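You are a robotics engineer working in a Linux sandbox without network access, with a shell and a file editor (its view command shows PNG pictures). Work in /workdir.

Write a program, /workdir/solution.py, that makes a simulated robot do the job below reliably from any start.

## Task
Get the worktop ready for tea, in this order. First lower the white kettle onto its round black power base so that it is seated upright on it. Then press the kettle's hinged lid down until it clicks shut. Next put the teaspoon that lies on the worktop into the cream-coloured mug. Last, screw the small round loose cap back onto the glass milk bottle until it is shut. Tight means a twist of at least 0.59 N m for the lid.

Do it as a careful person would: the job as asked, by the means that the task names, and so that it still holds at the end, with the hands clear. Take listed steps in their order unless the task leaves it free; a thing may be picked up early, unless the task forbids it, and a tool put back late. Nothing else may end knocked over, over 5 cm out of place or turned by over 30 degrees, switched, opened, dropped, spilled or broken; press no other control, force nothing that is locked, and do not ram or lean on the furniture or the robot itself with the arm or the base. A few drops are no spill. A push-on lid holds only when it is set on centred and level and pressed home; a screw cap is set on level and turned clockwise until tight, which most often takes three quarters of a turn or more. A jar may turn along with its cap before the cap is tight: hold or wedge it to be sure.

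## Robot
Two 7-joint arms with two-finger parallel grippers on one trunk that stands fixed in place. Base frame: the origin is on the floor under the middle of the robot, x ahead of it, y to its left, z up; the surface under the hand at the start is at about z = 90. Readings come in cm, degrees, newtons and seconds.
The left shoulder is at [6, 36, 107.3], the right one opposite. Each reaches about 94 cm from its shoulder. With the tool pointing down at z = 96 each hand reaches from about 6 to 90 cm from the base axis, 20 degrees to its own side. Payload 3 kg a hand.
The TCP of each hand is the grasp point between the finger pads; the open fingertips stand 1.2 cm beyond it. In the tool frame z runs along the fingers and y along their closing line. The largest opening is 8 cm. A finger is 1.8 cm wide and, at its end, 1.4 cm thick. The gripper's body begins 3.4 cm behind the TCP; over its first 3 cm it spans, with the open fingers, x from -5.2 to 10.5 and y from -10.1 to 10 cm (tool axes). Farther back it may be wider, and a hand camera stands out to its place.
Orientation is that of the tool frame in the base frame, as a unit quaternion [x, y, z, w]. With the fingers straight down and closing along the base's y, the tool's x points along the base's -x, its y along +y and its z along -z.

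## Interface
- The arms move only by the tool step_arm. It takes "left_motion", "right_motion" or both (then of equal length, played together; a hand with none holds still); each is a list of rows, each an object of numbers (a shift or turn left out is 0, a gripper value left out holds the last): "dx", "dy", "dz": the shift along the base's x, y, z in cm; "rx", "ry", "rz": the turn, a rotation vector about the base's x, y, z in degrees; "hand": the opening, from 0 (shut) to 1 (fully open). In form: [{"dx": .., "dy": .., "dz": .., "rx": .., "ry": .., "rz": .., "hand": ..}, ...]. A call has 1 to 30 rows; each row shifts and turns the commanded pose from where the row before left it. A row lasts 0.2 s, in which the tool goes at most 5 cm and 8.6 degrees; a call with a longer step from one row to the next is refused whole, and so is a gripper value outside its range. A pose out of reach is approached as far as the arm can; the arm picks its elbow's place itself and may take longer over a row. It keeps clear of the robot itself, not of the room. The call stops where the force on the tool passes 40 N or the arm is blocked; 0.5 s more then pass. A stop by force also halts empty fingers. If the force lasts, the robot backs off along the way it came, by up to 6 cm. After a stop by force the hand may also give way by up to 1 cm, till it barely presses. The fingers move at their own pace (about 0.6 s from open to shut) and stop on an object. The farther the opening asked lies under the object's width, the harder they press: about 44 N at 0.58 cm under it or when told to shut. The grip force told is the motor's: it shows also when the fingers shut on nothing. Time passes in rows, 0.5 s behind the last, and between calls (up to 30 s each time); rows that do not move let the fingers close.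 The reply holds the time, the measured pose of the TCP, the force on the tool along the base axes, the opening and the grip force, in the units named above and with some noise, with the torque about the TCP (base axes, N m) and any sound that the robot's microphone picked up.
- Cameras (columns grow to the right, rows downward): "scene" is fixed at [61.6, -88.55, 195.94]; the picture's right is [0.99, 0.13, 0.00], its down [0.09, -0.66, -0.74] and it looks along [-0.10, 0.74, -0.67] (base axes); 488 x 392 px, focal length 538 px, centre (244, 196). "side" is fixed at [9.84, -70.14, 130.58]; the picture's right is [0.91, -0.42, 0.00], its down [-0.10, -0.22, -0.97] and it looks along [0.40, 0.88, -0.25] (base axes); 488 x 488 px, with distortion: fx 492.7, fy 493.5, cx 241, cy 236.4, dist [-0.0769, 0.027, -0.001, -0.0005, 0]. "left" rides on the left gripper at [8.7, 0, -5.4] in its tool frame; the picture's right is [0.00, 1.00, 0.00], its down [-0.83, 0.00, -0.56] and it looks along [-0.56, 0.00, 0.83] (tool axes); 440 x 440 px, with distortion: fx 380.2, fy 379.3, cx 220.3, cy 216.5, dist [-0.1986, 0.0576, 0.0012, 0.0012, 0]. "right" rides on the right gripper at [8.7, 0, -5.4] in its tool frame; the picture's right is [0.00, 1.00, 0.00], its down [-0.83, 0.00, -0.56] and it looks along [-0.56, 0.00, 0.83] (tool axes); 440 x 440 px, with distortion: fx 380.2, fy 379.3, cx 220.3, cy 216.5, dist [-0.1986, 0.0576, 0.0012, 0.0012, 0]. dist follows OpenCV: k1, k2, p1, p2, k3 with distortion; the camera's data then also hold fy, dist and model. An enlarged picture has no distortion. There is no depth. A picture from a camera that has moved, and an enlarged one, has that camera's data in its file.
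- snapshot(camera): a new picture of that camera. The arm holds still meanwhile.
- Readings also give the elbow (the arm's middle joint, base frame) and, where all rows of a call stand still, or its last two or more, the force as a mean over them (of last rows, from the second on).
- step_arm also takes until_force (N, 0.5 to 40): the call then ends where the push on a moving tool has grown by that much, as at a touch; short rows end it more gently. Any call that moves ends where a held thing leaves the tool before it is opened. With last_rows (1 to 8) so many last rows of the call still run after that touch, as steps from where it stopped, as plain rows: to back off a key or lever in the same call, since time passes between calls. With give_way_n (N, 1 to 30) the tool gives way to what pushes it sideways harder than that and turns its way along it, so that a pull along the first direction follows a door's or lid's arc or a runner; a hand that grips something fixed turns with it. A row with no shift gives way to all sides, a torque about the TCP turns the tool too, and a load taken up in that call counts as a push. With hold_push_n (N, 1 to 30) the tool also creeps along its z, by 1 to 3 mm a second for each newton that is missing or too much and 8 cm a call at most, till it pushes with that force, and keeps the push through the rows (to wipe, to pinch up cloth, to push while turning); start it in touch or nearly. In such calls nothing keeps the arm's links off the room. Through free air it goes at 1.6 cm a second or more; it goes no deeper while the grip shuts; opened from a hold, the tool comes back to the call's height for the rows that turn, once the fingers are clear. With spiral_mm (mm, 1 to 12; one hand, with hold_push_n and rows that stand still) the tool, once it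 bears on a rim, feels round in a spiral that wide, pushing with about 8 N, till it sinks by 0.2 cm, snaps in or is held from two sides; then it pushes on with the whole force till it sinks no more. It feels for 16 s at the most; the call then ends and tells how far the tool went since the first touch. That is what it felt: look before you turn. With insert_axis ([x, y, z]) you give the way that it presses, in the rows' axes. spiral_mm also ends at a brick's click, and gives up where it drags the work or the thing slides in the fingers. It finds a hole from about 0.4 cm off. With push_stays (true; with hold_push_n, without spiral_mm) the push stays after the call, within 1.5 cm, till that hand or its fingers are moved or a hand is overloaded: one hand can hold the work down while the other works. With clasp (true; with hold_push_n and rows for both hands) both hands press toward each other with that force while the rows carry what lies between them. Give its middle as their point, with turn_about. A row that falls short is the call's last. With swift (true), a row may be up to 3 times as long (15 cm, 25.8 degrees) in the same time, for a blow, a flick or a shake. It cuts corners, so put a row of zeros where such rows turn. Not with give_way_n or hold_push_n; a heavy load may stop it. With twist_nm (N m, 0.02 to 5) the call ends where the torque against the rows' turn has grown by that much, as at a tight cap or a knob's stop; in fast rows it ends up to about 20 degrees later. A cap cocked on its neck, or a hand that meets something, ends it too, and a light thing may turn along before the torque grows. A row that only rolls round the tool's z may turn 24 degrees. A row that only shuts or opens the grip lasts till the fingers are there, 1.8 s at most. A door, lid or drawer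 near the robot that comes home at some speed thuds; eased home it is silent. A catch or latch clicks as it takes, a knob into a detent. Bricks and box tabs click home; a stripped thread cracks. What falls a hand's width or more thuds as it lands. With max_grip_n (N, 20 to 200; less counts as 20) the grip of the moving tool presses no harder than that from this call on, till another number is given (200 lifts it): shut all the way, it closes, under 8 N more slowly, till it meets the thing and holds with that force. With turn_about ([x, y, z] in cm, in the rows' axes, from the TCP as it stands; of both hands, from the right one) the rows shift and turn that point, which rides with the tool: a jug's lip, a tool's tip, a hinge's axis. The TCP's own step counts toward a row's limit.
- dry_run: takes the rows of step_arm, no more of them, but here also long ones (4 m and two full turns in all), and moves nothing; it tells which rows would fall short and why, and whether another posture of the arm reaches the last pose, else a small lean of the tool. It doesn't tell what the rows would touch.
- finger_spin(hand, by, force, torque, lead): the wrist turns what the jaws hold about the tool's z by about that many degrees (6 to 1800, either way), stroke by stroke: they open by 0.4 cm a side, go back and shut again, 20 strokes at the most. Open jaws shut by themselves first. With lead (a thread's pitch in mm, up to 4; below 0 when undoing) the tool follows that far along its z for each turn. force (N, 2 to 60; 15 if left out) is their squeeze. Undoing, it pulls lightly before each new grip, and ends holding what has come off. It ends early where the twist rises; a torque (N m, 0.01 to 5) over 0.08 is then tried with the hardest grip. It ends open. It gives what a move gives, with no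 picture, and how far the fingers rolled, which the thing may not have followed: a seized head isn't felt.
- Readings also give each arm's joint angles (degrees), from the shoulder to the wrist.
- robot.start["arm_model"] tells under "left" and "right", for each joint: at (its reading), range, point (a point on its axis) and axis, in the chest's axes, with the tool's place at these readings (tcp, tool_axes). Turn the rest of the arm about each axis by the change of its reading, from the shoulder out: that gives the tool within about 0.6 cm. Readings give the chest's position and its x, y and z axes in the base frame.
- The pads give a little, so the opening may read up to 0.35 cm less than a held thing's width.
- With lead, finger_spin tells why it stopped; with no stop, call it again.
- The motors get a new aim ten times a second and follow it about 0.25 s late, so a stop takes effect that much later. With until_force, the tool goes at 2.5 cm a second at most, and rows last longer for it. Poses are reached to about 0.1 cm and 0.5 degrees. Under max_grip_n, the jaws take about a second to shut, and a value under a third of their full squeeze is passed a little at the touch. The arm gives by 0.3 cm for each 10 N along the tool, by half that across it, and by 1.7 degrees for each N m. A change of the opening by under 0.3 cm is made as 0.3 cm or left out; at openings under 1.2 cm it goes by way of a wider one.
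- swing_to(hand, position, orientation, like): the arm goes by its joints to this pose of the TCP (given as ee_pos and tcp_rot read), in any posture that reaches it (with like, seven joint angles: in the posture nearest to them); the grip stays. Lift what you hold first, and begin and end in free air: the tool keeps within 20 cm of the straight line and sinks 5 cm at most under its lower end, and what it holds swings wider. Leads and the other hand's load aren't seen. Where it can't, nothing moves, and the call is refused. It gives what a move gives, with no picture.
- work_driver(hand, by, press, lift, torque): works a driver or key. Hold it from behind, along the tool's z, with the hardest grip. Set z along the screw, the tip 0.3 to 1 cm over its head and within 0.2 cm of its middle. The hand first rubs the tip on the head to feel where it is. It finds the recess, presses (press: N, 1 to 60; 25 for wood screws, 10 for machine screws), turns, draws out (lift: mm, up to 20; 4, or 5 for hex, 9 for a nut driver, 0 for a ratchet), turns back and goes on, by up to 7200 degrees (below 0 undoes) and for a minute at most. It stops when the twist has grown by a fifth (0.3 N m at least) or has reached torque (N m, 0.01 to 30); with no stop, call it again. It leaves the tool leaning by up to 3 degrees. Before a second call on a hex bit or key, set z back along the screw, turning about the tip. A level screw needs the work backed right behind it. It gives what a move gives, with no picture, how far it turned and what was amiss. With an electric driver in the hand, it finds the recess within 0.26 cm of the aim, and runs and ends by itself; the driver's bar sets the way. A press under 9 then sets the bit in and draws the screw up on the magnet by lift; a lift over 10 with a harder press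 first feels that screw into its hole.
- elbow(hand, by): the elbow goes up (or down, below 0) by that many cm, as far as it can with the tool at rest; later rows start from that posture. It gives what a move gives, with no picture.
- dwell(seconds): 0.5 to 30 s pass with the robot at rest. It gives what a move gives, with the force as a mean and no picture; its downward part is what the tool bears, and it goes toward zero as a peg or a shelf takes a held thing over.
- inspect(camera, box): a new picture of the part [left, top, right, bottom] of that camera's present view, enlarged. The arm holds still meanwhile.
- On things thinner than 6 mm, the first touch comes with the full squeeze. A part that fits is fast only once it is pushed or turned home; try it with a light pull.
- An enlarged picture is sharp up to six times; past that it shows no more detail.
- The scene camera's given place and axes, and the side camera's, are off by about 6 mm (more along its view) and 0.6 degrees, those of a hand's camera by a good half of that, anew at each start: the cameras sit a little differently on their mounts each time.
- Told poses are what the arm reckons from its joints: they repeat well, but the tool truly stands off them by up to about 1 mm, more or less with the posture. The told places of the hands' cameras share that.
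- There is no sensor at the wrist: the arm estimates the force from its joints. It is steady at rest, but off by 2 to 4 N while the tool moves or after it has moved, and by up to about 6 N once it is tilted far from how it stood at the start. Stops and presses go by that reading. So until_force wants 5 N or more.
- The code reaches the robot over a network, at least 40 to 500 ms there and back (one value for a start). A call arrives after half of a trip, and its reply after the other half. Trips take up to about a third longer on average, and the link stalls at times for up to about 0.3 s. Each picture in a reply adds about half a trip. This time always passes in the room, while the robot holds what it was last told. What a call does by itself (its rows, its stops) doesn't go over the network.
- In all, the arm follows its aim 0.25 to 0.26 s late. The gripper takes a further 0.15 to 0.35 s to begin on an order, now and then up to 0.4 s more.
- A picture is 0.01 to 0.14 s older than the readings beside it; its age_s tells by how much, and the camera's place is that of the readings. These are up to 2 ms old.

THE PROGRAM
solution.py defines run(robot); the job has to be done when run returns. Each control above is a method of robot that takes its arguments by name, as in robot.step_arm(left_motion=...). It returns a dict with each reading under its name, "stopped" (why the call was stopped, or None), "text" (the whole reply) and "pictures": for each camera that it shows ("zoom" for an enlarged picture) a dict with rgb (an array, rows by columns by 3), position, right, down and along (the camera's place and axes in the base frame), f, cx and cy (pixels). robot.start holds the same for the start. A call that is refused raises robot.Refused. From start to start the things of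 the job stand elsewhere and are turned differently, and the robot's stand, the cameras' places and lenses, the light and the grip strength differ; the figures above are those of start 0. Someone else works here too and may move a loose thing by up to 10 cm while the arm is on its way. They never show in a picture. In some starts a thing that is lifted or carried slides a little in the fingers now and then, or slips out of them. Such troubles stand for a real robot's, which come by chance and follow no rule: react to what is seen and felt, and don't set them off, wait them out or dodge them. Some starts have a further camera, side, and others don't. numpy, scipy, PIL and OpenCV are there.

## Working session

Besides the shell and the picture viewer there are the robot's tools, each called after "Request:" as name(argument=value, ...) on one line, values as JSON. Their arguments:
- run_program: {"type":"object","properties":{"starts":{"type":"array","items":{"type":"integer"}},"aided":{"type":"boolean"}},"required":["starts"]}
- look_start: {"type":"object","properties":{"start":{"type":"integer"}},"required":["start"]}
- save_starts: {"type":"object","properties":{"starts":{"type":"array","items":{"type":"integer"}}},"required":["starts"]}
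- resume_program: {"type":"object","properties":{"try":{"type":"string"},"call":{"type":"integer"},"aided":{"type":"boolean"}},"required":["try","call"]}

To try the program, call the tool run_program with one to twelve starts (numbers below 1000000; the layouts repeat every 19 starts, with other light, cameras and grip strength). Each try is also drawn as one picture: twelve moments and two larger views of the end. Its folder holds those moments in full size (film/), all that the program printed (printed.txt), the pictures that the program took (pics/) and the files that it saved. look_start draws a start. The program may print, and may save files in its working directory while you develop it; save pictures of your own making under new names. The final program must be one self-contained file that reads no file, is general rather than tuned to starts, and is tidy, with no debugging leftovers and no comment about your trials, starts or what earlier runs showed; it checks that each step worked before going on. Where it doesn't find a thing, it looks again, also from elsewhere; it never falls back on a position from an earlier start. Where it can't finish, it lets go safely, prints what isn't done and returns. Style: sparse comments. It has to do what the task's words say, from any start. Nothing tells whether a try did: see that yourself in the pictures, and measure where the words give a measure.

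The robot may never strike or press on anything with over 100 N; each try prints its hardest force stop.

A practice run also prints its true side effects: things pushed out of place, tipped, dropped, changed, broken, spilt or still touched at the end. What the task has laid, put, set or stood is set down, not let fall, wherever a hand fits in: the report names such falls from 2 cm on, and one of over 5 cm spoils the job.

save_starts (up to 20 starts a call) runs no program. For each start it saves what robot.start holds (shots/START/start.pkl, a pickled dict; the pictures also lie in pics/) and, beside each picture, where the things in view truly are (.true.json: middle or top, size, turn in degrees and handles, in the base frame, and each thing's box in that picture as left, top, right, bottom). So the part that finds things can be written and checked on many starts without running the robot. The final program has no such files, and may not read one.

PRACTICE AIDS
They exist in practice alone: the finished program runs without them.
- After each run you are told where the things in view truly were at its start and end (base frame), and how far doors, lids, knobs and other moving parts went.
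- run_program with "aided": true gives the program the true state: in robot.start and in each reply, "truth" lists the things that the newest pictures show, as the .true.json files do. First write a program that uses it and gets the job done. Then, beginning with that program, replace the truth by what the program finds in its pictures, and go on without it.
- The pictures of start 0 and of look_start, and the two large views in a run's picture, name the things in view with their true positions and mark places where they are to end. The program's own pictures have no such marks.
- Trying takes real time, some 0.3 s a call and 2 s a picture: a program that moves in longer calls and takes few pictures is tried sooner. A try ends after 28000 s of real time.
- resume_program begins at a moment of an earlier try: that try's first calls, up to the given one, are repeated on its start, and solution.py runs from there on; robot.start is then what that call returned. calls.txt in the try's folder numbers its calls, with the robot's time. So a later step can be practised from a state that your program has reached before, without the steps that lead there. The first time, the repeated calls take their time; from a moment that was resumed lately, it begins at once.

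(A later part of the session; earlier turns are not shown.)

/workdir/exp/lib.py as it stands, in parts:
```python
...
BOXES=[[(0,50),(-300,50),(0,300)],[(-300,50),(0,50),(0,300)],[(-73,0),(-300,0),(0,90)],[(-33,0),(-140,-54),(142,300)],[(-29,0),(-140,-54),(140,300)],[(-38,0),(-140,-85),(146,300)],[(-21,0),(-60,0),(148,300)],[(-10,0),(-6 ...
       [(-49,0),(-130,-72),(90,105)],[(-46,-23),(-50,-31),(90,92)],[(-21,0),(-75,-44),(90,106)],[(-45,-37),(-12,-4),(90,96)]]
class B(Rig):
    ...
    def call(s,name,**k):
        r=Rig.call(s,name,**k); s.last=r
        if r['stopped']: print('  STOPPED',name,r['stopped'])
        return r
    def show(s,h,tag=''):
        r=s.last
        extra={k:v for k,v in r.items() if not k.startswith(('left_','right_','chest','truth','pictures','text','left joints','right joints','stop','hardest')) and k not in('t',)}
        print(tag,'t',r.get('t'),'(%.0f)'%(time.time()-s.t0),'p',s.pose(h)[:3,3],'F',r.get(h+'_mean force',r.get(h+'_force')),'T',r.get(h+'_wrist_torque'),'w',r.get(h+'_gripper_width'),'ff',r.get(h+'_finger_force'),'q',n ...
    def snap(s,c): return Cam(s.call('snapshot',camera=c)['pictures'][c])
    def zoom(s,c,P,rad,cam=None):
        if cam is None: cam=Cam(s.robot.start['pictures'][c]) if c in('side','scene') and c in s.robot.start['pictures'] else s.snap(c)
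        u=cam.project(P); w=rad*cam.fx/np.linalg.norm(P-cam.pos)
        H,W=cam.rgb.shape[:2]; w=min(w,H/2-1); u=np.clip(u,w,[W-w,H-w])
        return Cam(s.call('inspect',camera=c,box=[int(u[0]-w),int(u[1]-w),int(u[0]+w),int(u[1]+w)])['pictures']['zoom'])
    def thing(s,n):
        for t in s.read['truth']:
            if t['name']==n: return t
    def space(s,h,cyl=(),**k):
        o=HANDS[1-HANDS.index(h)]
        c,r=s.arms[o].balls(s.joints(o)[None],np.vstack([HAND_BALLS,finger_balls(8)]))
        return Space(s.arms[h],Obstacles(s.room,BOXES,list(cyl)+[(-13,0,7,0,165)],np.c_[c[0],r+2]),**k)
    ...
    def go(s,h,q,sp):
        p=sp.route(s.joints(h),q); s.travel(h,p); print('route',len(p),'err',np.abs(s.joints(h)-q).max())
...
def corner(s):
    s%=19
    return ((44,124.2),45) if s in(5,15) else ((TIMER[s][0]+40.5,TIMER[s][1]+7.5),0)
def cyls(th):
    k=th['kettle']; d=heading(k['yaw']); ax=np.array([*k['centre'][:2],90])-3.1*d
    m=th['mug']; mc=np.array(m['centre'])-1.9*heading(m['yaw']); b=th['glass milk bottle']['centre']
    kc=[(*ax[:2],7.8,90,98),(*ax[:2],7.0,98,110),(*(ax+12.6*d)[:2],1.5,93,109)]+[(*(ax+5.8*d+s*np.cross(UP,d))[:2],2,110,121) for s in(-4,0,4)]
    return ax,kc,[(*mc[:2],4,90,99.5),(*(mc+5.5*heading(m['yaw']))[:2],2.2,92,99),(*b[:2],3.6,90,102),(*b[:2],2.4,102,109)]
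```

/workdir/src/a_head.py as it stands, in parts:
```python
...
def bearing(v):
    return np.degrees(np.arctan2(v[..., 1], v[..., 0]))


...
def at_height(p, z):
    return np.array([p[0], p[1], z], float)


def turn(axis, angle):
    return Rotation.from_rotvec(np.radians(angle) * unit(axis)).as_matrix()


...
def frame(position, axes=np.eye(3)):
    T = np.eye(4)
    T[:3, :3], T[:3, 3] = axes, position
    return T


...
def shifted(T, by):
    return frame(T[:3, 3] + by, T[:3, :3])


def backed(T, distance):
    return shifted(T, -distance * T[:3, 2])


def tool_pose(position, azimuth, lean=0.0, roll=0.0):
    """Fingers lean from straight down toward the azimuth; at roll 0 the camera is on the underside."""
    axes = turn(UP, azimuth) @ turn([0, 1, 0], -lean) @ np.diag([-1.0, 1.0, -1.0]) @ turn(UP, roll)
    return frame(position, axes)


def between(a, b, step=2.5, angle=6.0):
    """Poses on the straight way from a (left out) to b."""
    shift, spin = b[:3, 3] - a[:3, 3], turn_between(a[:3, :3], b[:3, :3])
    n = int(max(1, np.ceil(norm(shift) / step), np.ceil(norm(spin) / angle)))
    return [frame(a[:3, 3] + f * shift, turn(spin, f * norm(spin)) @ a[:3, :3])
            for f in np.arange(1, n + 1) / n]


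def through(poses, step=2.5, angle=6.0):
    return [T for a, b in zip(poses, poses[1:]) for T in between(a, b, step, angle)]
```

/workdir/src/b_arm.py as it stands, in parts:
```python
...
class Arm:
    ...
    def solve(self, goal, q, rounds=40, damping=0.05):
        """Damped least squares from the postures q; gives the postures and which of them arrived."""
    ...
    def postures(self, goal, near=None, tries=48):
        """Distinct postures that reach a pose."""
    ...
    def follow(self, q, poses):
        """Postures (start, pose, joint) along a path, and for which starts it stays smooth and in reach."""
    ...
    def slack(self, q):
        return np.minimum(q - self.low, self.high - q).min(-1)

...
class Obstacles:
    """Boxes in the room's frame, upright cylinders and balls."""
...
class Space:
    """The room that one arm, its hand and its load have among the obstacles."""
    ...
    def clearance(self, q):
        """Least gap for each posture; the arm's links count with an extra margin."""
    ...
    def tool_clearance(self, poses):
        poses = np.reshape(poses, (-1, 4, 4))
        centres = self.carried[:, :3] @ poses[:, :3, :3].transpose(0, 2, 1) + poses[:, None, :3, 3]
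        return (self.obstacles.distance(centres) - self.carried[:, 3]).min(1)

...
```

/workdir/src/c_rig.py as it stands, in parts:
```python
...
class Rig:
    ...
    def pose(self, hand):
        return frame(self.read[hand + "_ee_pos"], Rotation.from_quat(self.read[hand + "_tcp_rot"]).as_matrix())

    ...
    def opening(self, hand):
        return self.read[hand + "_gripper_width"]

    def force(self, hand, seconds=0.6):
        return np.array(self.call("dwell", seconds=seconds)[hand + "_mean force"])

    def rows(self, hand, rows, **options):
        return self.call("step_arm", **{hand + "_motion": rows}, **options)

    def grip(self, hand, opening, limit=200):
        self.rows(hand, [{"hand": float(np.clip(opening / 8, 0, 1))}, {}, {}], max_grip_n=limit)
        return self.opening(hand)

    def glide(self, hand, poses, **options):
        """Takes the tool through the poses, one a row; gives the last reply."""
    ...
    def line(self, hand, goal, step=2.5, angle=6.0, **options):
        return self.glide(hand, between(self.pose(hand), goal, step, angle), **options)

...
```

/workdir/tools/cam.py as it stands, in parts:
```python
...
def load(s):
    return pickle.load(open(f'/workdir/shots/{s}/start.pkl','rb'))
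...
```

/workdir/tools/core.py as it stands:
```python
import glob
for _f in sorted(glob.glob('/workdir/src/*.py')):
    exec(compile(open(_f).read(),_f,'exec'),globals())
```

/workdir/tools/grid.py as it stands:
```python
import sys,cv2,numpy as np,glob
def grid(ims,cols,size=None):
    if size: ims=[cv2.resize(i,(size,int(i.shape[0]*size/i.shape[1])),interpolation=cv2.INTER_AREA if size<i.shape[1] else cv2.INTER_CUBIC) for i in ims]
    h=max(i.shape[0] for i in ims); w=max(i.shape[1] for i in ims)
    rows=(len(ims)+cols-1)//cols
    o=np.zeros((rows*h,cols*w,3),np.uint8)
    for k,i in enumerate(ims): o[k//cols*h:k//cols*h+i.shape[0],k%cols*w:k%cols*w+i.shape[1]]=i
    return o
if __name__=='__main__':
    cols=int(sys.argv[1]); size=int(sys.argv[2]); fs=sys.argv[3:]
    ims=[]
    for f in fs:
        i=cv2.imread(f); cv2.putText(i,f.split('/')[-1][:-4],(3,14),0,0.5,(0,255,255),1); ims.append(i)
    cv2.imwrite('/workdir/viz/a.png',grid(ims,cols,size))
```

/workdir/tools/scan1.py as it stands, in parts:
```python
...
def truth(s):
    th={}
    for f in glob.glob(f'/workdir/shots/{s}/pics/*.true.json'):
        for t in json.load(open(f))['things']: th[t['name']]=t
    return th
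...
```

```bash
cd /workdir; cat > solution.py <<'EOF'
import sys; sys.path.insert(0,'/workdir/exp')
from lib import *
def run(robot):
    b=B(robot,*corner(10)); h='left'; o='right'
    th={t['name']:t for t in robot.start['truth']}
    ax,kc,oc=cyls(th); bt=np.array(th['glass milk bottle']['centre']); bt[2]=108.8
    cap=np.array([55,-17,91.4])
    def kt(): 
        b.zoom('side',bt-3*UP,7)
        for n in('lid','glass milk bottle'): print('    ',b.thing(n))
    h,o='right','left'
    # cap with right
    G=tool_pose(cap,90+180); P=tool_pose(bt+[0,0,0.4],220)
    sp=b.space(h,kc+oc); sp2=b.space(h,kc+oc,fingers=False,opening=6)
    best=None
    for az in (0,180,160,20,200,-20):
        G=tool_pose(cap,az); print(az,sp2.tool_clearance([G]))
    b.show
EOF
python3 - <<'EOF'
import sys; sys.path.insert(0,'/workdir/exp'); sys.path.insert(0,'/workdir/tools')
from lib import *
from cam import load
from scan1 import truth
s=18
d=load(s); th=truth(s); arms={h:Arm(d['arm_model'][h],np.array(d['chest position']),h=='left') for h in HANDS}
c,ang=corner(s); room=frame([*c,0],turn(UP,ang)); ax,kc,oc=cyls(th); b=np.array(th['glass milk bottle']['centre'])
pole=[(-13,0,7,0,165)]
for h in HANDS:
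    A=arms[h]
    sp=Space(A,Obstacles(room,BOXES,kc+oc[:2]+pole+[(*b[:2],13,113,135)]),8,fingers=False)
    for z,lean,roll in((97,85,180),(102,80,0)):
      for az in np.arange(-120,181,20):
        G=tool_pose(at_height(b,z),az,lean,roll); q=A.postures(G,tries=60)
        if not len(q): continue
        tr,ok=A.follow(q,between(G,backed(G,8),4)); cl=np.minimum(sp.clearance(q),sp.clearance(tr).min(1)); sl=np.minimum(A.slack(tr).min(1),A.slack(q)); ok&=(cl>0.3)&(sl>3)
        if ok.any(): i=np.argmax(np.where(ok,cl+sl*.1,-9)); print(h,z,lean,roll,az,cl[i].round(1),sl[i].round(),q[i].round())
EOF
```

```text
left 97 85 180 -20 2.0 3.0 [ -18.   -8.   63.  160. -152.   60.   -4.]
left 97 85 180 0 2.0 11.0 [   6.    1.   46.  156. -123.   71.  -20.]
left 97 85 180 20 2.0 26.0 [  21.    9.   38.  147. -101.   86.  -27.]
left 97 85 180 40 2.0 40.0 [ 43.  17.  19. 134. -81.  95. -29.]
left 97 85 180 60 2.0 54.0 [ 66.  25.  -7. 120. -61. 100. -32.]
left 97 85 180 80 2.0 54.0 [ 78.  36. -25. 105. -41. 107. -38.]
left 97 85 180 100 1.4 37.0 [ 80.  49. -37.  91. -23. 118. -43.]
left 102 80 0 100 2.1 16.0 [-73. -81.  97.  94.   5. 111. 103.]
right 97 85 180 -60 0.9 43.0 [ 67.  46.   1.  84. -61. 115. -42.]
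right 97 85 180 -40 2.0 61.0 [ 70.  34.  -1. 104. -72.  98. -40.]
right 97 85 180 -20 2.0 54.0 [ 60.  25.   8. 120. -91.  88. -35.]
right 97 85 180 0 2.0 37.0 [ 113.   27.  -51.  131. -100.   56.  -25.]
right 97 85 180 20 2.0 24.0 [ 113.   21.  -55.  137. -132.   51.   -9.]
right 97 85 180 60 2.0 5.0 [-34.  42.  75. 138. 159.  44. -28.]
right 97 85 180 80 2.0 32.0 [-38.  59.  80. 131. 123.  23. -13.]
right 97 85 180 100 1.2 39.0 [-24.  33.  59. 129.  92.  51.  27.]
right 102 80 0 80 2.1 6.0 [ 142.  -73. -102.  145.  -19.  -27.  -63.]
right 102 80 0 100 2.1 17.0 [-44.  82.  85. 138.  -5.   6. -85.]
```

```bash
cd /workdir; cat > solution.py <<'EOF'
import sys; sys.path.insert(0,'/workdir/exp')
from lib import *
def run(robot):
    b=B(robot,*corner(18)); h='right'; o='left'
    th={t['name']:t for t in robot.start['truth']}
    ax,kc,oc=cyls(th); bt=np.array(th['glass milk bottle']['centre']); bt[2]=108.8
    cap=np.array([55,-12,91.4])
    def kt(): 
        b.zoom('side',bt-5*UP,12)
        for n in('lid','glass milk bottle'): print('    ',{k:v for k,v in (b.thing(n) or {}).items() if k not in('box','name')})
    H=tool_pose(at_height(bt,97),50,85,180); H=backed(H,0.6)
    sp=b.space(o,kc+oc)
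    q=b.arms[o].solve(backed(H,8),[[55,21,6,127,-71,97,-30]])[0][0]
    b.go(o,q,sp); b.snap(o); b.line(o,H,1.5); b.snap(o); b.grip(o,0); b.show(o,'hold'); b.snap(o); kt()
    G=tool_pose(cap,150); P=tool_pose(bt+[0,0,0.4],220)
    sp=b.space(h,kc+oc)
    q=b.arms[h].solve(shifted(G,12*UP),[[22,3,2,141,0,36,-126]])[0][0]
    b.go(h,q,sp); b.show(h,'pre'); c=b.snap(h)
    b.line(h,G,1.5); b.show(h,'at')
    b.grip(h,0,25); b.show(h,'grip')
    b.glide(h,through([G,shifted(G,25*UP),shifted(P,6*UP)])); b.force(h); b.show(h,'over'); c=b.snap(h)
    b.line(h,shifted(P,1.8*UP)); b.force(h); b.show(h,'over'); b.snap(h); kt()
    b.line(h,shifted(P,-1*UP),0.15,until_force=6); b.force(h); b.show(h,'touch'); kt()
    b.grip(h,0); b.force(h); b.show(h,'hard')
    for i in range(12):
        b.rows(h,[{'rz':-5}]*6+[{},{}],hold_push_n=6,twist_nm=0.5); b.show(h,'turn %d'%(30*i+30)); st=b.last['stopped']; print('      holder',b.last.get('left_wrist_torque'), bearing(b.pose(h)[:3,0]))
        if st: break
    b.force(h); b.show(h,'rest'); print('      holder',b.last.get('left_wrist_torque'), bearing(b.pose(h)[:3,0]))
    kt()
    for i in range(10):
        b.rows(h,[{'rz':-2}]+[{},{},{}]); b.show(h,'more'); print('      holder',b.last.get('left_wrist_torque'), bearing(b.pose(h)[:3,0]))
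    kt()
    b.grip(h,6); b.line(h,shifted(b.pose(h),5*UP)); kt()
EOF
```

```text
(no output)
```

Request:
run_program(starts=[18], aided=true)

```text
start 18: the program ran to its end; ended at 87 s after 52 calls; force stops 0; side effects: milk bottle is still touched; picture: runs/012_start18/film.png
truly, at the start (base frame, cm): kettle middle [49.7, 35.3, 99.8], turned -90.0 degrees; kettle base top [95.4, 52.1, 91.7], turned 37.0 degrees; kettle lid middle [49.8, 33.2, 115.6], turned to 81.8 degrees (shut 0.0, open 82.0); teaspoon middle [72.3, 2.1, 90.7], turned 45.0 degrees; mug middle [64.9, 36.1, 94.7], turned 97.0 degrees; glass milk bottle middle [45.1, 8.0, 99.4], turned 86.0 degrees; lid middle [55.0, -12.0, 90.6], turned -90.0 degrees; kettle switch middle [40.1, 32.9, 92.2], turned to 0.0 degrees (shut 0.0, open 14.0)
truly, at the end (base frame, cm): kettle middle [49.7, 35.3, 99.8], turned -90.0 degrees; kettle base top [95.4, 52.1, 91.7], turned 37.0 degrees; kettle lid middle [49.8, 33.2, 115.6], turned to 81.8 degrees (shut 0.0, open 82.0); teaspoon middle [72.3, 2.1, 90.7], turned 45.0 degrees; mug middle [64.9, 36.1, 94.7], turned 97.0 degrees; glass milk bottle middle [45.0, 8.0, 99.4], turned 85.0 degrees; lid middle [45.0, 8.0, 108.6], turned 82.0 degrees; kitchen scale tare button middle [66.9, 14.5, 91.9], slid to -0.0 (shut 0.0, open 0.2); kettle switch middle [40.1, 32.9, 92.2], turned to 0.0 degrees (shut 0.0, open 14.0); kitchen scale middle [75.5, 20.0, 90.9], turned -90.0 degrees; top drawer middle [61.2, -26.0, 78.0], slid to 0.0 (shut 0.0, open 47.5)
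truly, parts that move: kettle lid turns from 0 (shut) to 82 (open) degrees: 81.8 at the start, 81.8 to 81.8 on the way, 81.8 at the end; kettle switch turns from 0 (shut) to 14 (open) degrees: 0 at the start, 0 to 0 on the way, 0 at the end; kitchen scale tare button slides from 0 (shut) to 2 (open) mm: -0 at the start, -0 to -0 on the way, -0 at the end; top drawer slides from 0 (shut) to 475 (open) mm: 0 at the start, 0 to 0 on the way, 0 at the end; second drawer slides from 0 (shut) to 475 (open) mm: 0 at the start, 0 to 0 on the way, 0 at the end; third drawer slides from 0 (shut) to 475 (open) mm: 0 at the start, 0 to 0 on the way, 0 at the end
 88.0, 'tilt': 0, 'foot_top_z': [108.0, 109.2]}
     {'centre': [45.0, 8.0, 99.4], 'size': [7.2, 7.2, 18.8], 'yaw': 86.0, 'tilt': 0, 'foot_top_z': [90.0, 108.8]}
more t 68.5 (184) p [ 45.05   8.03 109.52] F [0.24, -1.71, -0.92] T [0.23, -0.28, 0.42] w 4.22 ff 46.5 q [24, 7, 26, 107, -3, 67, 85] 
      holder [0.15, -0.32, 0.03] 145.70194447607284
more t 70.1 (189) p [ 45.05   8.01 109.52] F [-0.68, -1.56, -1.11] T [0.07, -0.1, 0.54] w 4.22 ff 46.5 q [24, 7, 26, 107, -3, 67, 87] 
      holder [0.03, -0.24, -0.18] 143.63801072662332
more t 71.7 (194) p [ 45.06   8.01 109.52] F [-1.26, -2.28, -0.79] T [0.35, -0.29, 0.66] w 4.22 ff 46.3 q [24, 7, 26, 107, -3, 67, 89] 
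      holder [0.06, -0.21, -0.23] 141.57166282780221
more t 73.4 (199) p [ 45.08   8.   109.52] F [-1.13, -2.78, -0.05] T [0.32, -0.24, 0.63] w 4.22 ff 45.9 q [24, 7, 25, 107, -3, 67, 91] 
      holder [0.0, -0.22, -0.29] 139.505084164193
more t 75.0 (203) p [ 45.07   8.   109.52] F [-2.53, -2.64, -0.85] T [0.35, -0.14, 0.44] w 4.22 ff 45.7 q [24, 7, 25, 107, -3, 67, 93] 
      holder [0.28, -0.38, -0.17] 137.43951242717736
more t 76.6 (207) p [ 45.06   8.01 109.52] F [-1.86, -1.51, -1.4] T [0.33, -0.48, 0.57] w 4.2 ff 45.0 q [24, 7, 25, 107, -3, 67, 95] 
      holder [-0.05, -0.19, -0.11] 135.4393396360488
more t 78.2 (211) p [ 45.07   8.   109.52] F [-0.59, -2.2, -0.89] T [0.2, -0.2, 0.56] w 4.2 ff 45.4 q [24, 7, 25, 107, -3, 67, 97] 
      holder [-0.05, -0.22, -0.29] 133.48251430394285
more t 79.8 (216) p [ 45.07   8.02 109.52] F [-1.06, -1.08, -0.89] T [0.39, -0.25, 0.49] w 4.2 ff 45.5 q [25, 7, 25, 107, -4, 67, 99] 
      holder [-0.07, -0.22, -0.38] 131.5869827699797
more t 81.4 (221) p [ 45.09   8.02 109.53] F [-2.22, -3.6, -1.85] T [0.32, -0.19, 0.78] w 4.22 ff 45.6 q [25, 7, 25, 107, -3, 67, 101] 
      holder [-0.16, -0.15, -0.43] 129.43343811692833
more t 83.0 (226) p [ 45.09   8.   109.53] F [-0.74, -3.25, 0.85] T [0.39, -0.28, 0.68] w 4.22 ff 45.7 q [25, 7, 25, 107, -3, 68, 103] 
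      holder [-0.06, -0.15, -0.46] 127.79348192888207
     {'centre': [45.0, 8.0, 108.6], 'size': [4.4, 4.4, 1.2], 'yaw': 80.0, 'tilt': 0, 'foot_top_z': [108.0, 109.2]}
     {'centre': [45.0, 8.0, 99.4], 'size': [7.2, 7.2, 18.8], 'yaw': 84.0, 'tilt': 0, 'foot_top_z': [90.0, 108.8]}
     {'centre': [45.0, 8.0, 108.6], 'size': [4.4, 4.4, 1.2], 'yaw': 82.0, 'tilt': 0, 'foot_top_z': [108.0, 109.2]}
     {'centre': [45.0, 8.0, 99.4], 'size': [7.2, 7.2, 18.8], 'yaw': 85.0, 'tilt': 0, 'foot_top_z': [90.0, 108.8]}
```

```bash
cd /workdir; cut -c1-230 runs/012_start18/printed.txt | head -70; ls runs/012_start18/pics | grep png; python3 tools/grid.py 4 400 runs/012_start18/pics/*.png
```

```text
route 5 err 0.24741219315363416
hold t 12.2 (19) p [44.72  7.57 97.03] F [1.58, 1.18, -1.69] T [-0.07, -0.27, 0.2] w 7.09 ff 48.1 q [55, 20, 6, 126, -71, 99, -30] 
     {'centre': [55.0, -12.0, 90.6], 'size': [4.4, 4.4, 1.2], 'yaw': -90.0, 'tilt': 0, 'foot_top_z': [90.0, 91.2]}
     {'centre': [45.1, 8.0, 99.4], 'size': [7.2, 7.2, 18.8], 'yaw': 86.0, 'tilt': 0, 'foot_top_z': [90.0, 108.8]}
route 2 err 1.3016417288998958
pre t 18.9 (31) p [ 55.01 -11.98 103.41] F [-0.4, -0.6, 2.3] T [0.34, -0.32, 0.2] w 8.0 ff 0.0 q [24, 2, 2, 122, 0, 56, -124] 
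at t 22.0 (39) p [ 55.02 -12.    91.43] F [-0.8, -0.4, 1.9] T [0.16, -0.11, 0.0] w 8.0 ff 0.0 q [24, 12, 2, 128, 0, 40, -124] 
grip t 25.2 (45) p [ 55.   -12.    91.43] F [-0.84, -0.66, 1.77] T [0.18, -0.17, 0.03] w 4.28 ff 23.5 q [24, 12, 2, 128, 0, 39, -124] 
over t 31.8 (62) p [ 45.1    8.04 115.19] F [-0.18, -2.76, 0.5] T [0.48, -0.27, -0.01] w 4.26 ff 22.8 q [34, 5, 15, 100, -2, 75, -170] 
over t 34.9 (71) p [ 45.08   7.94 111.03] F [-0.99, -2.23, -0.59] T [0.33, -0.24, -0.01] w 4.26 ff 22.7 q [34, 6, 15, 106, -2, 68, -171] 
     {'centre': [45.1, 8.0, 110.1], 'size': [4.4, 4.4, 1.2], 'yaw': -18.0, 'tilt': 0, 'foot_top_z': [109.5, 110.7]}
     {'centre': [45.1, 8.0, 99.4], 'size': [7.2, 7.2, 18.8], 'yaw': 86.0, 'tilt': 0, 'foot_top_z': [90.0, 108.8]}
  STOPPED step_arm stopped in row 11 (right hand): the force on the tool changed by as much as was asked; the commanded pose now lies on the row's line, as far along as the tool got
touch t 41.0 (90) p [ 45.05   8.   109.8 ] F [-0.9, -2.33, 0.27] T [0.33, -0.17, 0.18] w 4.26 ff 23.0 q [8, 8, 42, 107, -6, 67, -168] 
     {'centre': [45.1, 8.0, 108.8], 'size': [4.4, 4.4, 1.2], 'yaw': -19.0, 'tilt': 0, 'foot_top_z': [108.2, 109.5]}
     {'centre': [45.1, 8.0, 99.4], 'size': [7.2, 7.2, 18.8], 'yaw': 86.0, 'tilt': 0, 'foot_top_z': [90.0, 108.8]}
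hard t 44.2 (101) p [ 45.05   8.   109.81] F [-0.98, -2.39, 0.17] T [0.34, -0.17, 0.21] w 4.22 ff 46.0 q [8, 8, 42, 107, -6, 67, -168] 
turn 30 t 46.6 (107) p [ 45.05   8.02 109.77] F [-2.3, -2.11, 5.94] T [0.15, -0.22, 0.02] w 4.22 ff 45.9 q [10, 8, 40, 107, -5, 67, -138] 
      holder [0.06, -0.24, 0.2] 10.212524077777228
turn 60 t 49.0 (117) p [ 45.05   8.05 109.75] F [-2.73, -1.97, 6.29] T [0.12, -0.07, 0.06] w 4.22 ff 46.4 q [12, 8, 38, 107, -5, 67, -108] 
      holder [-0.21, -0.14, 0.3] -20.03576134621435
turn 90 t 51.4 (125) p [ 45.04   8.06 109.72] F [-2.26, -3.2, 6.39] T [0.04, -0.29, -0.03] w 4.22 ff 46.3 q [14, 7, 36, 107, -5, 67, -78] 
      holder [-0.12, -0.27, 0.23] -49.798444815637154
turn 120 t 53.8 (132) p [ 45.09   8.07 109.66] F [-1.55, -2.61, 6.0] T [-0.01, -0.31, -0.1] w 4.22 ff 46.4 q [16, 7, 34, 107, -4, 67, -48] 
      holder [-0.12, -0.23, 0.19] -80.09571810762773
turn 150 t 56.2 (142) p [ 45.09   8.06 109.63] F [-0.44, -4.04, 6.67] T [0.27, -0.02, 0.09] w 4.22 ff 46.3 q [18, 7, 32, 107, -4, 67, -19] 
      holder [-0.07, -0.3, 0.15] -109.63037377318727
turn 180 t 58.6 (151) p [ 45.07   8.04 109.6 ] F [-0.63, -2.94, 4.81] T [0.24, -0.05, -0.14] w 4.22 ff 46.0 q [20, 7, 30, 107, -4, 66, 11] 
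      holder [-0.12, -0.42, 0.07] -139.86670947821017
turn 210 t 61.0 (160) p [ 45.08   8.04 109.56] F [-1.37, -2.55, 4.88] T [0.15, -0.13, 0.03] w 4.22 ff 46.5 q [21, 7, 28, 107, -4, 66, 41] 
      holder [0.05, -0.3, 0.14] -170.01567865995867
turn 240 t 63.5 (169) p [ 45.07   8.02 109.53] F [-1.68, -2.73, 5.99] T [0.07, -0.27, -0.08] w 4.22 ff 46.4 q [23, 7, 27, 107, -4, 67, 71] 
      holder [-0.17, -0.19, 0.08] 160.18994942774074
  STOPPED step_arm stopped in row 4 (right hand): the torque grew by the amount asked; the commanded pose is now the measured one
turn 270 t 65.1 (175) p [ 45.04   8.04 109.52] F [-1.1, -1.3, 0.0] T [0.31, -0.12, -0.31] w 4.22 ff 46.4 q [24, 7, 26, 107, -4, 67, 84] 
      holder [0.04, -0.1, 0.51] 146.89826430662413
rest t 66.5 (178) p [ 45.04   8.03 109.52] F [-1.07, -1.27, 0.0] T [0.28, -0.1, -0.45] w 4.24 ff 46.2 q [24, 7, 26, 107, -3, 67, 84] 
      holder [-0.01, -0.07, 0.54] 147.2599836140422
     {'centre': [45.0, 8.0, 108.6], 'size': [4.4, 4.4, 1.2], 'yaw': 88.0, 'tilt': 0, 'foot_top_z': [108.0, 109.2]}
     {'centre': [45.0, 8.0, 99.4], 'size': [7.2, 7.2, 18.8], 'yaw': 86.0, 'tilt': 0, 'foot_top_z': [90.0, 108.8]}
more t 68.5 (184) p [ 45.05   8.03 109.52] F [0.24, -1.71, -0.92] T [0.23, -0.28, 0.42] w 4.22 ff 46.5 q [24, 7, 26, 107, -3, 67, 85] 
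      holder [0.15, -0.32, 0.03] 145.70194447607284
more t 70.1 (189) p [ 45.05   8.01 109.52] F [-0.68, -1.56, -1.11] T [0.07, -0.1, 0.54] w 4.22 ff 46.5 q [24, 7, 26, 107, -3, 67, 87] 
      holder [0.03, -0.24, -0.18] 143.63801072662332
more t 71.7 (194) p [ 45.06   8.01 109.52] F [-1.26, -2.28, -0.79] T [0.35, -0.29, 0.66] w 4.22 ff 46.3 q [24, 7, 26, 107, -3, 67, 89] 
      holder [0.06, -0.21, -0.23] 141.57166282780221
more t 73.4 (199) p [ 45.08   8.   109.52] F [-1.13, -2.78, -0.05] T [0.32, -0.24, 0.63] w 4.22 ff 45.9 q [24, 7, 25, 107, -3, 67, 91] 
      holder [0.0, -0.22, -0.29] 139.505084164193
more t 75.0 (203) p [ 45.07   8.   109.52] F [-2.53, -2.64, -0.85] T [0.35, -0.14, 0.44] w 4.22 ff 45.7 q [24, 7, 25, 107, -3, 67, 93] 
      holder [0.28, -0.38, -0.17] 137.43951242717736
more t 76.6 (207) p [ 45.06   8.01 109.52] F [-1.86, -1.51, -1.4] T [0.33, -0.48, 0.57] w 4.2 ff 45.0 q [24, 7, 25, 107, -3, 67, 95] 
      holder [-0.05, -0.19, -0.11] 135.4393396360488
more t 78.2 (211) p [ 45.07   8.   109.52] F [-0.59, -2.2, -0.89] T [0.2, -0.2, 0.56] w 4.2 ff 45.4 q [24, 7, 25, 107, -3, 67, 97] 
      holder [-0.05, -0.22, -0.29] 133.48251430394285
more t 79.8 (216) p [ 45.07   8.02 109.52] F [-1.06, -1.08, -0.89] T [0.39, -0.25, 0.49] w 4.2 ff 45.5 q [25, 7, 25, 107, -4, 67, 99] 
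      holder [-0.07, -0.22, -0.38] 131.5869827699797
more t 81.4 (221) p [ 45.09   8.02 109.53] F [-2.22, -3.6, -1.85] T [0.32, -0.19, 0.78] w 4.22 ff 45.6 q [25, 7, 25, 107, -3, 67, 101] 
      holder [-0.16, -0.15, -0.43] 129.43343811692833
more t 83.0 (226) p [ 45.09   8.   109.53] F [-0.74, -3.25, 0.85] T [0.39, -0.28, 0.68] w 4.22 ff 45.7 q [25, 7, 25, 107, -3, 68, 103] 
      holder [-0.06, -0.15, -0.46] 127.79348192888207
     {'centre': [45.0, 8.0, 108.6], 'size': [4.4, 4.4, 1.2], 'yaw': 80.0, 'tilt': 0, 'foot_top_z': [108.0, 109.2]}
     {'centre': [45.0, 8.0, 99.4], 'size': [7.2, 7.2, 18.8], 'yaw': 84.0, 'tilt': 0, 'foot_top_z': [90.0, 108.8]}
     {'centre': [45.0, 8.0, 108.6], 'size': [4.4, 4.4, 1.2], 'yaw': 82.0, 'tilt': 0, 'foot_top_z': [108.0, 109.2]}
     {'centre': [45.0, 8.0, 99.4], 'size': [7.2, 7.2, 18.8], 'yaw': 85.0, 'tilt': 0, 'foot_top_z': [90.0, 108.8]}
000_left.png
000_right.png
000_scene.png
000_side.png
006_left.png
008_left.png
011_left.png
012_zoom.png
016_right.png
023_right.png
026_right.png
027_zoom.png
032_zoom.png
049_zoom.png
062_zoom.png
066_zoom.png
```

View /workdir/viz/a.png

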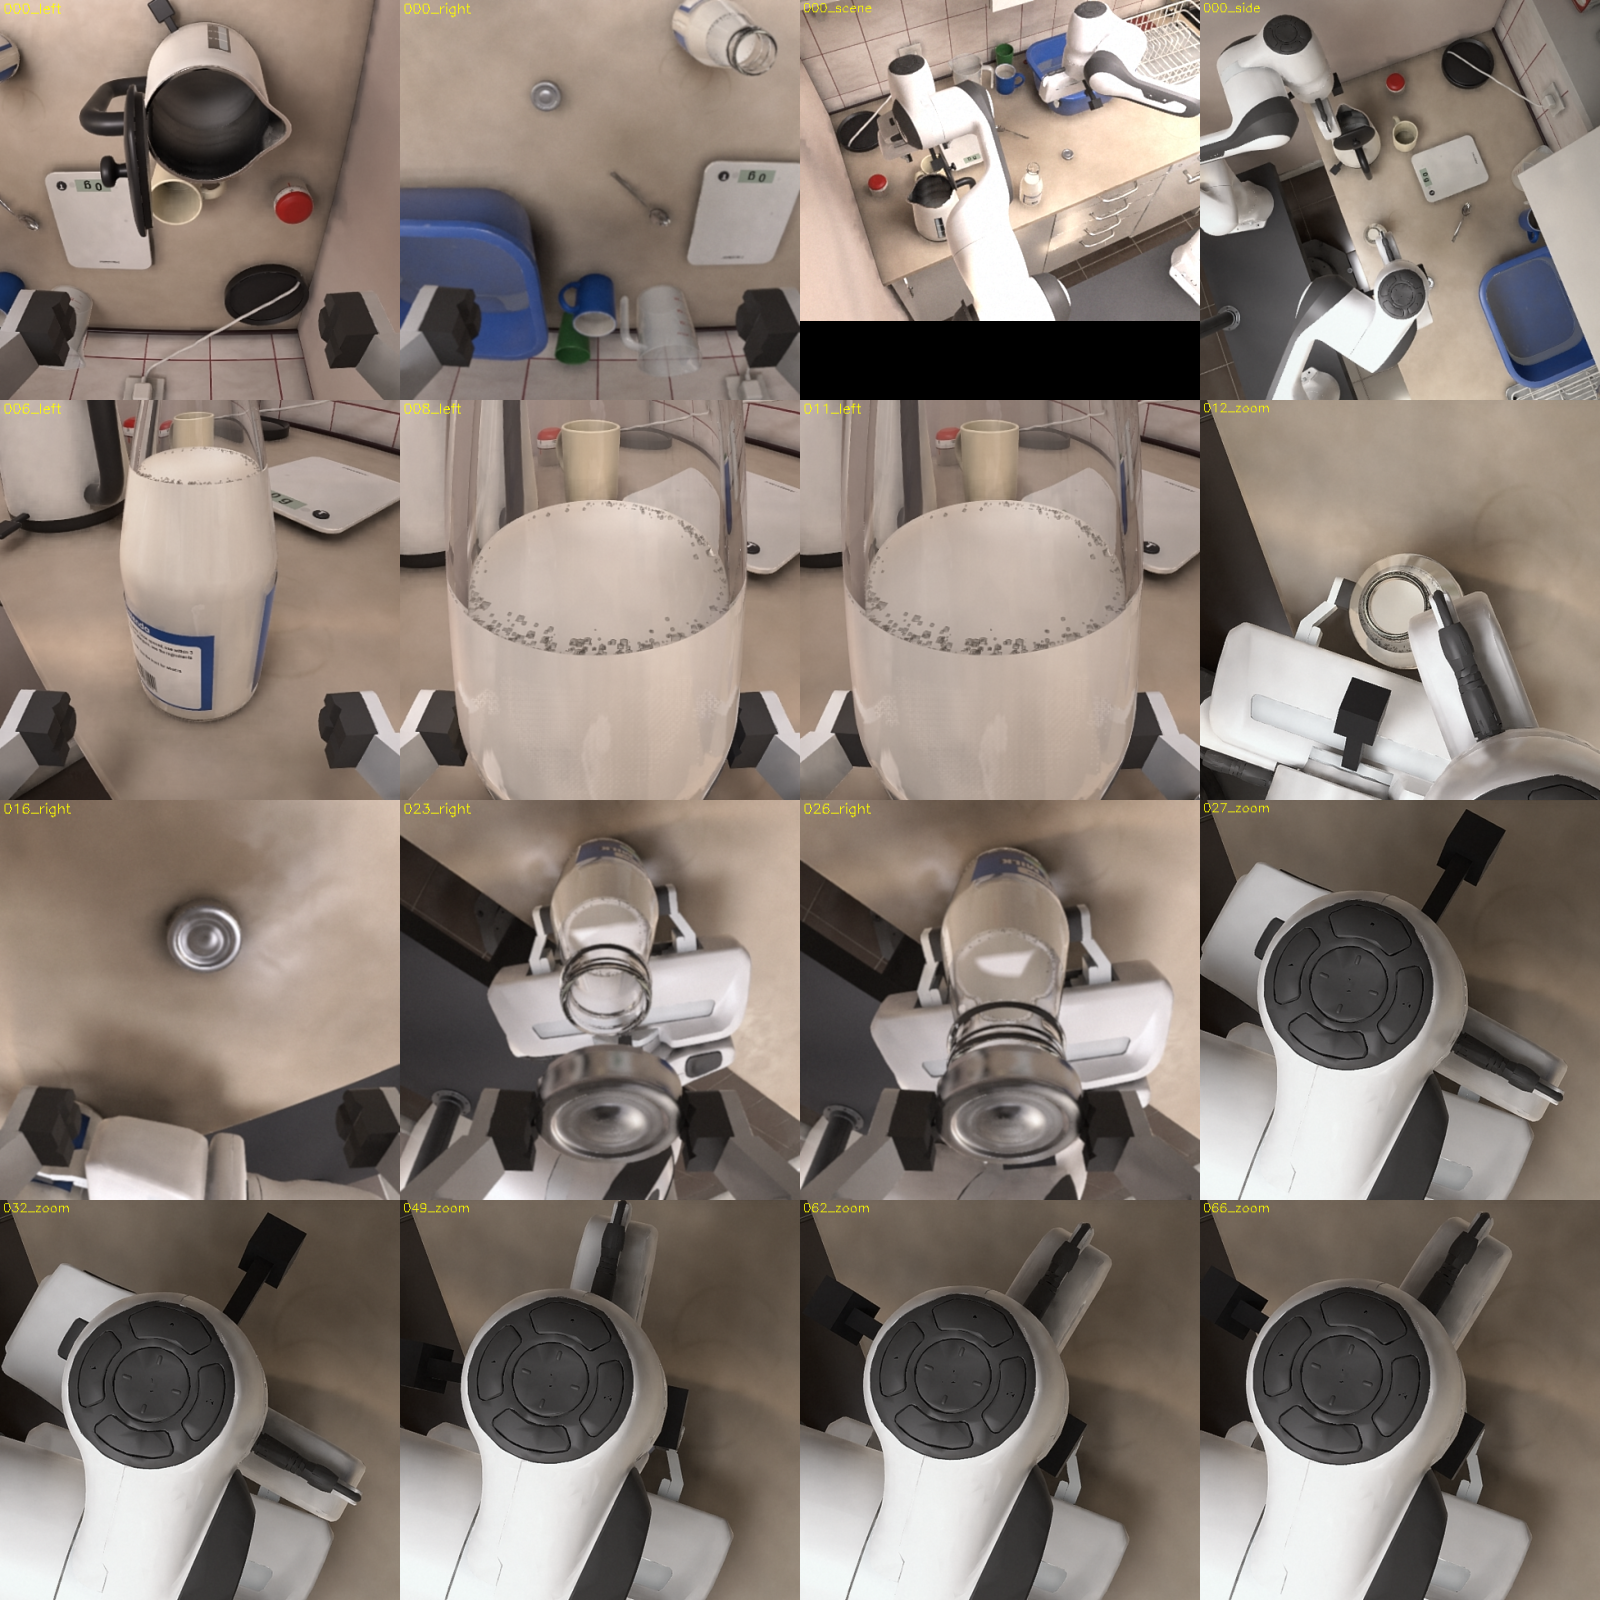

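```bash
cd /workdir; tail -25 runs/012_start18/calls.txt | cut -c1-150; cat > solution.py <<'EOF'
import sys; sys.path.insert(0,'/workdir/exp')
from lib import *
from cam import load
def run(robot):
    st=dict(load(18)); st.update(robot.start); robot.start=st
    b=B(robot,*corner(18)); h='right'; o='left'
    def kt(): 
        b.snap('right')
        return [(b.thing(n) or {}).get('yaw') for n in('lid','glass milk bottle')]
    for i in range(16):
        b.rows(h,[{'rz':-2}]*2+[{},{},{}]); r=b.last
        print(round(bearing(b.pose(h)[:3,0]),1),r['right_wrist_torque'][2],r['left_wrist_torque'][2],r.get('heard'),r['right_ee_pos'],r['right_joint angles'][6],kt())
        if r['right_joint angles'][6]>114: break
    b.grip(h,6); print(kt()); b.rows(h,[{'rz':20}]*5);  b.grip(h,0); b.force(h); print(b.last['right_wrist_torque'][2],b.last['left_wrist_torque'][2])
    for i in range(16):
        b.rows(h,[{'rz':-2}]*2+[{},{},{}]); r=b.last
        print(round(bearing(b.pose(h)[:3,0]),1),r['right_wrist_torque'][2],r['left_wrist_torque'][2],r.get('heard'),r['right_ee_pos'],r['right_joint angles'][6],kt())
    b.grip(h,6); print(kt())
EOF
```

```text
28 46.6 s step_arm
29 49.0 s step_arm
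30 51.4 s step_arm
31 53.8 s step_arm
32 56.2 s step_arm
33 58.6 s step_arm
34 61.0 s step_arm
35 63.5 s step_arm
36 65.1 s step_arm
37 66.5 s dwell
38 66.8 s inspect
39 68.5 s step_arm
40 70.1 s step_arm
41 71.7 s step_arm
42 73.4 s step_arm
43 75.0 s step_arm
44 76.6 s step_arm
45 78.2 s step_arm
46 79.8 s step_arm
47 81.4 s step_arm
48 83.0 s step_arm
49 83.3 s inspect
50 85.1 s step_arm
51 86.3 s step_arm
52 86.6 s inspect
```

Request:
resume_program(try="012_start18", call=48, aided=true)

```text
start 18: the program ran to its end; ended at 137 s after 45 calls; force stops 0; side effects: milk bottle is still touched; picture: runs/013_start18/film.png
truly, at the start (base frame, cm): kettle middle [49.7, 35.3, 99.8], turned -90.0 degrees; kettle base top [95.4, 52.1, 91.7], turned 37.0 degrees; kettle lid middle [49.8, 33.2, 115.6], turned to 81.8 degrees (shut 0.0, open 82.0); teaspoon middle [72.3, 2.1, 90.7], turned 45.0 degrees; mug middle [64.9, 36.1, 94.7], turned 97.0 degrees; glass milk bottle middle [45.1, 8.0, 99.4], turned 86.0 degrees; lid middle [55.0, -12.0, 90.6], turned -90.0 degrees; kettle switch middle [40.1, 32.9, 92.2], turned to 0.0 degrees (shut 0.0, open 14.0)
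truly, at the end (base frame, cm): kettle middle [49.7, 35.3, 99.8], turned -90.0 degrees; kettle base top [95.4, 52.1, 91.7], turned 37.0 degrees; kettle lid middle [49.8, 33.2, 115.6], turned to 81.8 degrees (shut 0.0, open 82.0); teaspoon middle [72.3, 2.1, 90.7], turned 45.0 degrees; mug middle [64.9, 36.1, 94.7], turned 97.0 degrees; glass milk bottle middle [45.1, 8.0, 99.4], turned 85.0 degrees; lid middle [45.1, 8.0, 108.5], turned 71.0 degrees; kitchen scale tare button middle [66.9, 14.5, 91.9], slid to -0.0 (shut 0.0, open 0.2); kettle switch middle [40.1, 32.9, 92.2], turned to 0.0 degrees (shut 0.0, open 14.0); kitchen scale middle [75.5, 20.0, 90.9], turned -90.0 degrees; top drawer middle [61.2, -26.0, 78.0], slid to 0.0 (shut 0.0, open 47.5)
truly, parts that move: kettle lid turns from 0 (shut) to 82 (open) degrees: 81.8 at the start, 81.8 to 81.8 on the way, 81.8 at the end; kettle switch turns from 0 (shut) to 14 (open) degrees: 0 at the start, 0 to 0 on the way, 0 at the end; kitchen scale tare button slides from 0 (shut) to 2 (open) mm: -0 at the start, -0 to -0 on the way, -0 at the end; top drawer slides from 0 (shut) to 475 (open) mm: 0 at the start, 0 to 0 on the way, 0 at the end; second drawer slides from 0 (shut) to 475 (open) mm: 0 at the start, 0 to 0 on the way, 0 at the end; third drawer slides from 0 (shut) to 475 (open) mm: 0 at the start, 0 to 0 on the way, 0 at the end
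124.1 1.0 -0.57 None [45.08, 7.98, 109.53] 106.6 [77.0, 84.0]
119.6 1.04 -0.54 None [45.07, 8.03, 109.52] 111.1 [75.0, 84.0]
115.7 0.94 -0.52 None [45.08, 8.03, 109.52] 114.9 [75.0, 84.0]
[77.0, 85.0]
-0.19 0.13
-147.6 0.61 -0.54 None [45.08, 8.05, 109.53] 18.6 [76.0, 84.0]
-151.3 0.41 -0.47 None [45.1, 8.05, 109.52] 22.2 [76.0, 84.0]
-155.0 0.8 -0.65 None [45.11, 8.05, 109.52] 26.0 [75.0, 84.0]
-158.9 0.8 -0.71 None [45.13, 8.05, 109.52] 29.8 [75.0, 84.0]
-163.4 0.54 -0.46 None [45.09, 8.02, 109.52] 34.1 [75.0, 84.0]
-167.0 0.78 -0.47 None [45.11, 8.02, 109.52] 37.7 [75.0, 84.0]
-171.2 0.64 -0.38 None [45.09, 8.02, 109.52] 41.9 [75.0, 84.0]
-175.5 0.66 -0.13 None [45.1, 8.02, 109.51] 46.2 [76.0, 84.0]
-179.7 0.49 -0.06 None [45.1, 8.03, 109.51] 50.3 [76.0, 84.0]
176.8 0.75 -0.13 None [45.1, 8.01, 109.51] 53.9 [75.0, 84.0]
173.2 1.06 -0.66 None [45.1, 8.0, 109.51] 57.6 [74.0, 83.0]
169.3 0.92 -0.63 None [45.07, 8.0, 109.51] 61.5 [72.0, 83.0]
165.3 1.01 -0.62 None [45.08, 8.0, 109.51] 65.4 [70.0, 83.0]
161.1 0.77 -0.62 None [45.06, 8.0, 109.51] 69.6 [69.0, 83.0]
156.7 0.57 -0.3 None [45.06, 8.01, 109.51] 73.9 [70.0, 84.0]
152.5 0.38 -0.17 None [45.04, 8.03, 109.51] 78.1 [70.0, 84.0]
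[71.0, 85.0]
```

```bash
cd /workdir; cat > solution.py <<'EOF'
import sys; sys.path.insert(0,'/workdir/exp')
from lib import *
from cam import load
def run(robot):
    st=dict(load(18)); st.update(robot.start); robot.start=st
    b=B(robot,*corner(18)); h='right'; o='left'
    def kt(): 
        b.snap('right')
        return [(b.thing(n) or {}).get('yaw') for n in('lid','glass milk bottle')]
    b.grip(h,6); print(kt()); b.rows(h,[{'rz':20}]*10+[{'dz':-0.8}]);  b.grip(h,0); b.force(h); print(b.last['right_wrist_torque'][2],b.last['left_wrist_torque'][2],b.opening(h))
    for i in range(18):
        b.rows(h,[{'rz':-2}]*2+[{},{},{}]); r=b.last
        print(round(bearing(b.pose(h)[:3,0]),1),r['right_wrist_torque'][2],r['left_wrist_torque'][2],r.get('heard'),r['right_mean force'],r['right_gripper_width'],r['right_finger_force'],kt() if i%2 else '')
    b.grip(h,6); print(kt())
    r=b.call('finger_spin',hand=h,by=90,force=60,torque=1.2,lead=0.1); print(r['text']); print(kt())
EOF
```

```text
(no output)
```

Request:
resume_program(try="012_start18", call=48, aided=true)

```text
start 18: the program ran to its end; ended at 160 s after 36 calls; force stops 0; side effects: milk bottle is still touched; picture: runs/014_start18/film.png
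truly, at the start (base frame, cm): kettle middle [49.7, 35.3, 99.8], turned -90.0 degrees; kettle base top [95.4, 52.1, 91.7], turned 37.0 degrees; kettle lid middle [49.8, 33.2, 115.6], turned to 81.8 degrees (shut 0.0, open 82.0); teaspoon middle [72.3, 2.1, 90.7], turned 45.0 degrees; mug middle [64.9, 36.1, 94.7], turned 97.0 degrees; glass milk bottle middle [45.1, 8.0, 99.4], turned 86.0 degrees; lid middle [55.0, -12.0, 90.6], turned -90.0 degrees; kettle switch middle [40.1, 32.9, 92.2], turned to 0.0 degrees (shut 0.0, open 14.0)
truly, at the end (base frame, cm): kettle middle [49.7, 35.3, 99.8], turned -90.0 degrees; kettle base top [95.4, 52.1, 91.7], turned 37.0 degrees; kettle lid middle [49.8, 33.2, 115.6], turned to 81.8 degrees (shut 0.0, open 82.0); teaspoon middle [72.3, 2.1, 90.7], turned 45.0 degrees; mug middle [64.9, 36.1, 94.7], turned 97.0 degrees; glass milk bottle middle [45.0, 8.0, 99.4], turned 85.0 degrees; lid middle [45.0, 8.0, 108.6], turned 74.0 degrees; kitchen scale tare button middle [66.9, 14.5, 91.9], slid to -0.0 (shut 0.0, open 0.2); kettle switch middle [40.1, 32.9, 92.2], turned to 0.0 degrees (shut 0.0, open 14.0); kitchen scale middle [75.5, 20.0, 90.9], turned -90.0 degrees; top drawer middle [61.2, -26.0, 78.0], slid to 0.0 (shut 0.0, open 47.5)
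truly, parts that move: kettle lid turns from 0 (shut) to 82 (open) degrees: 81.8 at the start, 81.8 to 81.8 on the way, 81.8 at the end; kettle switch turns from 0 (shut) to 14 (open) degrees: 0 at the start, 0 to 0 on the way, 0 at the end; kitchen scale tare button slides from 0 (shut) to 2 (open) mm: -0 at the start, -0 to -0 on the way, -0 at the end; top drawer slides from 0 (shut) to 475 (open) mm: 0 at the start, 0 to 0 on the way, 0 at the end
[82.0, 85.0]
-0.11 0.07 4.28
-35.5 0.57 -0.53 None [0.27, -0.63, -0.37] 4.28 47.4 
-39.5 0.58 -0.44 None [-0.54, -0.84, -0.06] 4.26 48.1 [81.0, 84.0]
-43.8 0.31 -0.18 None [-0.92, -1.99, 0.72] 4.24 45.8 
-47.5 0.41 -0.32 None [0.0, -1.66, -0.84] 4.22 45.2 [81.0, 84.0]
-51.3 0.75 -0.42 None [-1.9, -2.61, -0.87] 4.24 45.4 
-55.0 0.87 -0.52 None [-2.44, -1.5, -1.16] 4.24 46.4 [79.0, 84.0]
-59.2 0.72 -0.42 None [-3.16, -1.09, -1.0] 4.28 48.1 
-63.6 0.55 -0.34 None [-1.35, -0.88, -0.43] 4.28 47.9 [79.0, 84.0]
-67.8 0.45 -0.12 None [-0.13, -0.93, -1.24] 4.26 47.4 
-72.0 0.14 -0.1 None [-0.41, -1.79, -0.98] 4.22 45.8 [80.0, 85.0]
-75.3 0.58 -0.49 None [-0.05, -2.06, -1.03] 4.22 44.8 
-78.9 1.05 -0.62 None [-0.06, -1.92, -0.58] 4.22 45.0 [77.0, 84.0]
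-82.7 1.09 -0.7 None [-1.19, -0.55, 0.81] 4.24 46.8 
-87.1 0.86 -0.6 None [-0.93, -2.07, -1.68] 4.28 47.2 [76.0, 84.0]
-91.6 0.62 -0.42 None [-1.12, -2.16, -1.74] 4.28 48.0 
-95.6 0.41 -0.28 None [0.08, -1.82, 0.09] 4.26 47.7 [76.0, 84.0]
-99.7 0.28 -0.3 None [-1.42, -2.48, -2.29] 4.24 46.1 
-103.6 0.67 -0.43 None [-0.84, -1.45, -1.66] 4.22 45.9 [76.0, 84.0]
[78.0, 85.0]
t: 159.3
left_ee_pos: [44.67, 7.55, 97.02]
left_tcp_rot: [0.669, 0.308, 0.615, -0.283]
left_force: [1.5, 1.7, -3.1]
left_mean force: [1.78, 1.71, -2.45]
left_wrist_torque: [0.25, -0.37, 0.3]
left_gripper_width: 7.09
left_finger_force: 47.6
left_joint angles: [55.1, 20.3, 6.6, 126.9, -71.1, 98.7, -30.1]
left_elbow: [15.89, 20.19, 134.09]
right_ee_pos: [45.11, 7.99, 108.71]
right_tcp_rot: [0.807, -0.591, 0.001, 0.002]
right_force: [-0.1, -1.8, -2.1]
right_mean force: [-0.92, -1.48, -1.69]
right_wrist_torque: [0.32, -0.13, 0.03]
right_gripper_width: 6.48
right_finger_force: 0.0
right_joint angles: [-23.8, 40.3, 89.4, 105.3, -41.4, 78.3, -31.8]
right_elbow: [28.09, -36.69, 131.4]
chest position: [-0.0, 0.02, 107.3]
chest axes: [[1.0, 0.0, 0.0], [0.0, 1.0, 0.0], [0.0, 0.0, 1.0]]
fingers rolled: 90.0
strokes: 2
[74.0, 85.0]
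```

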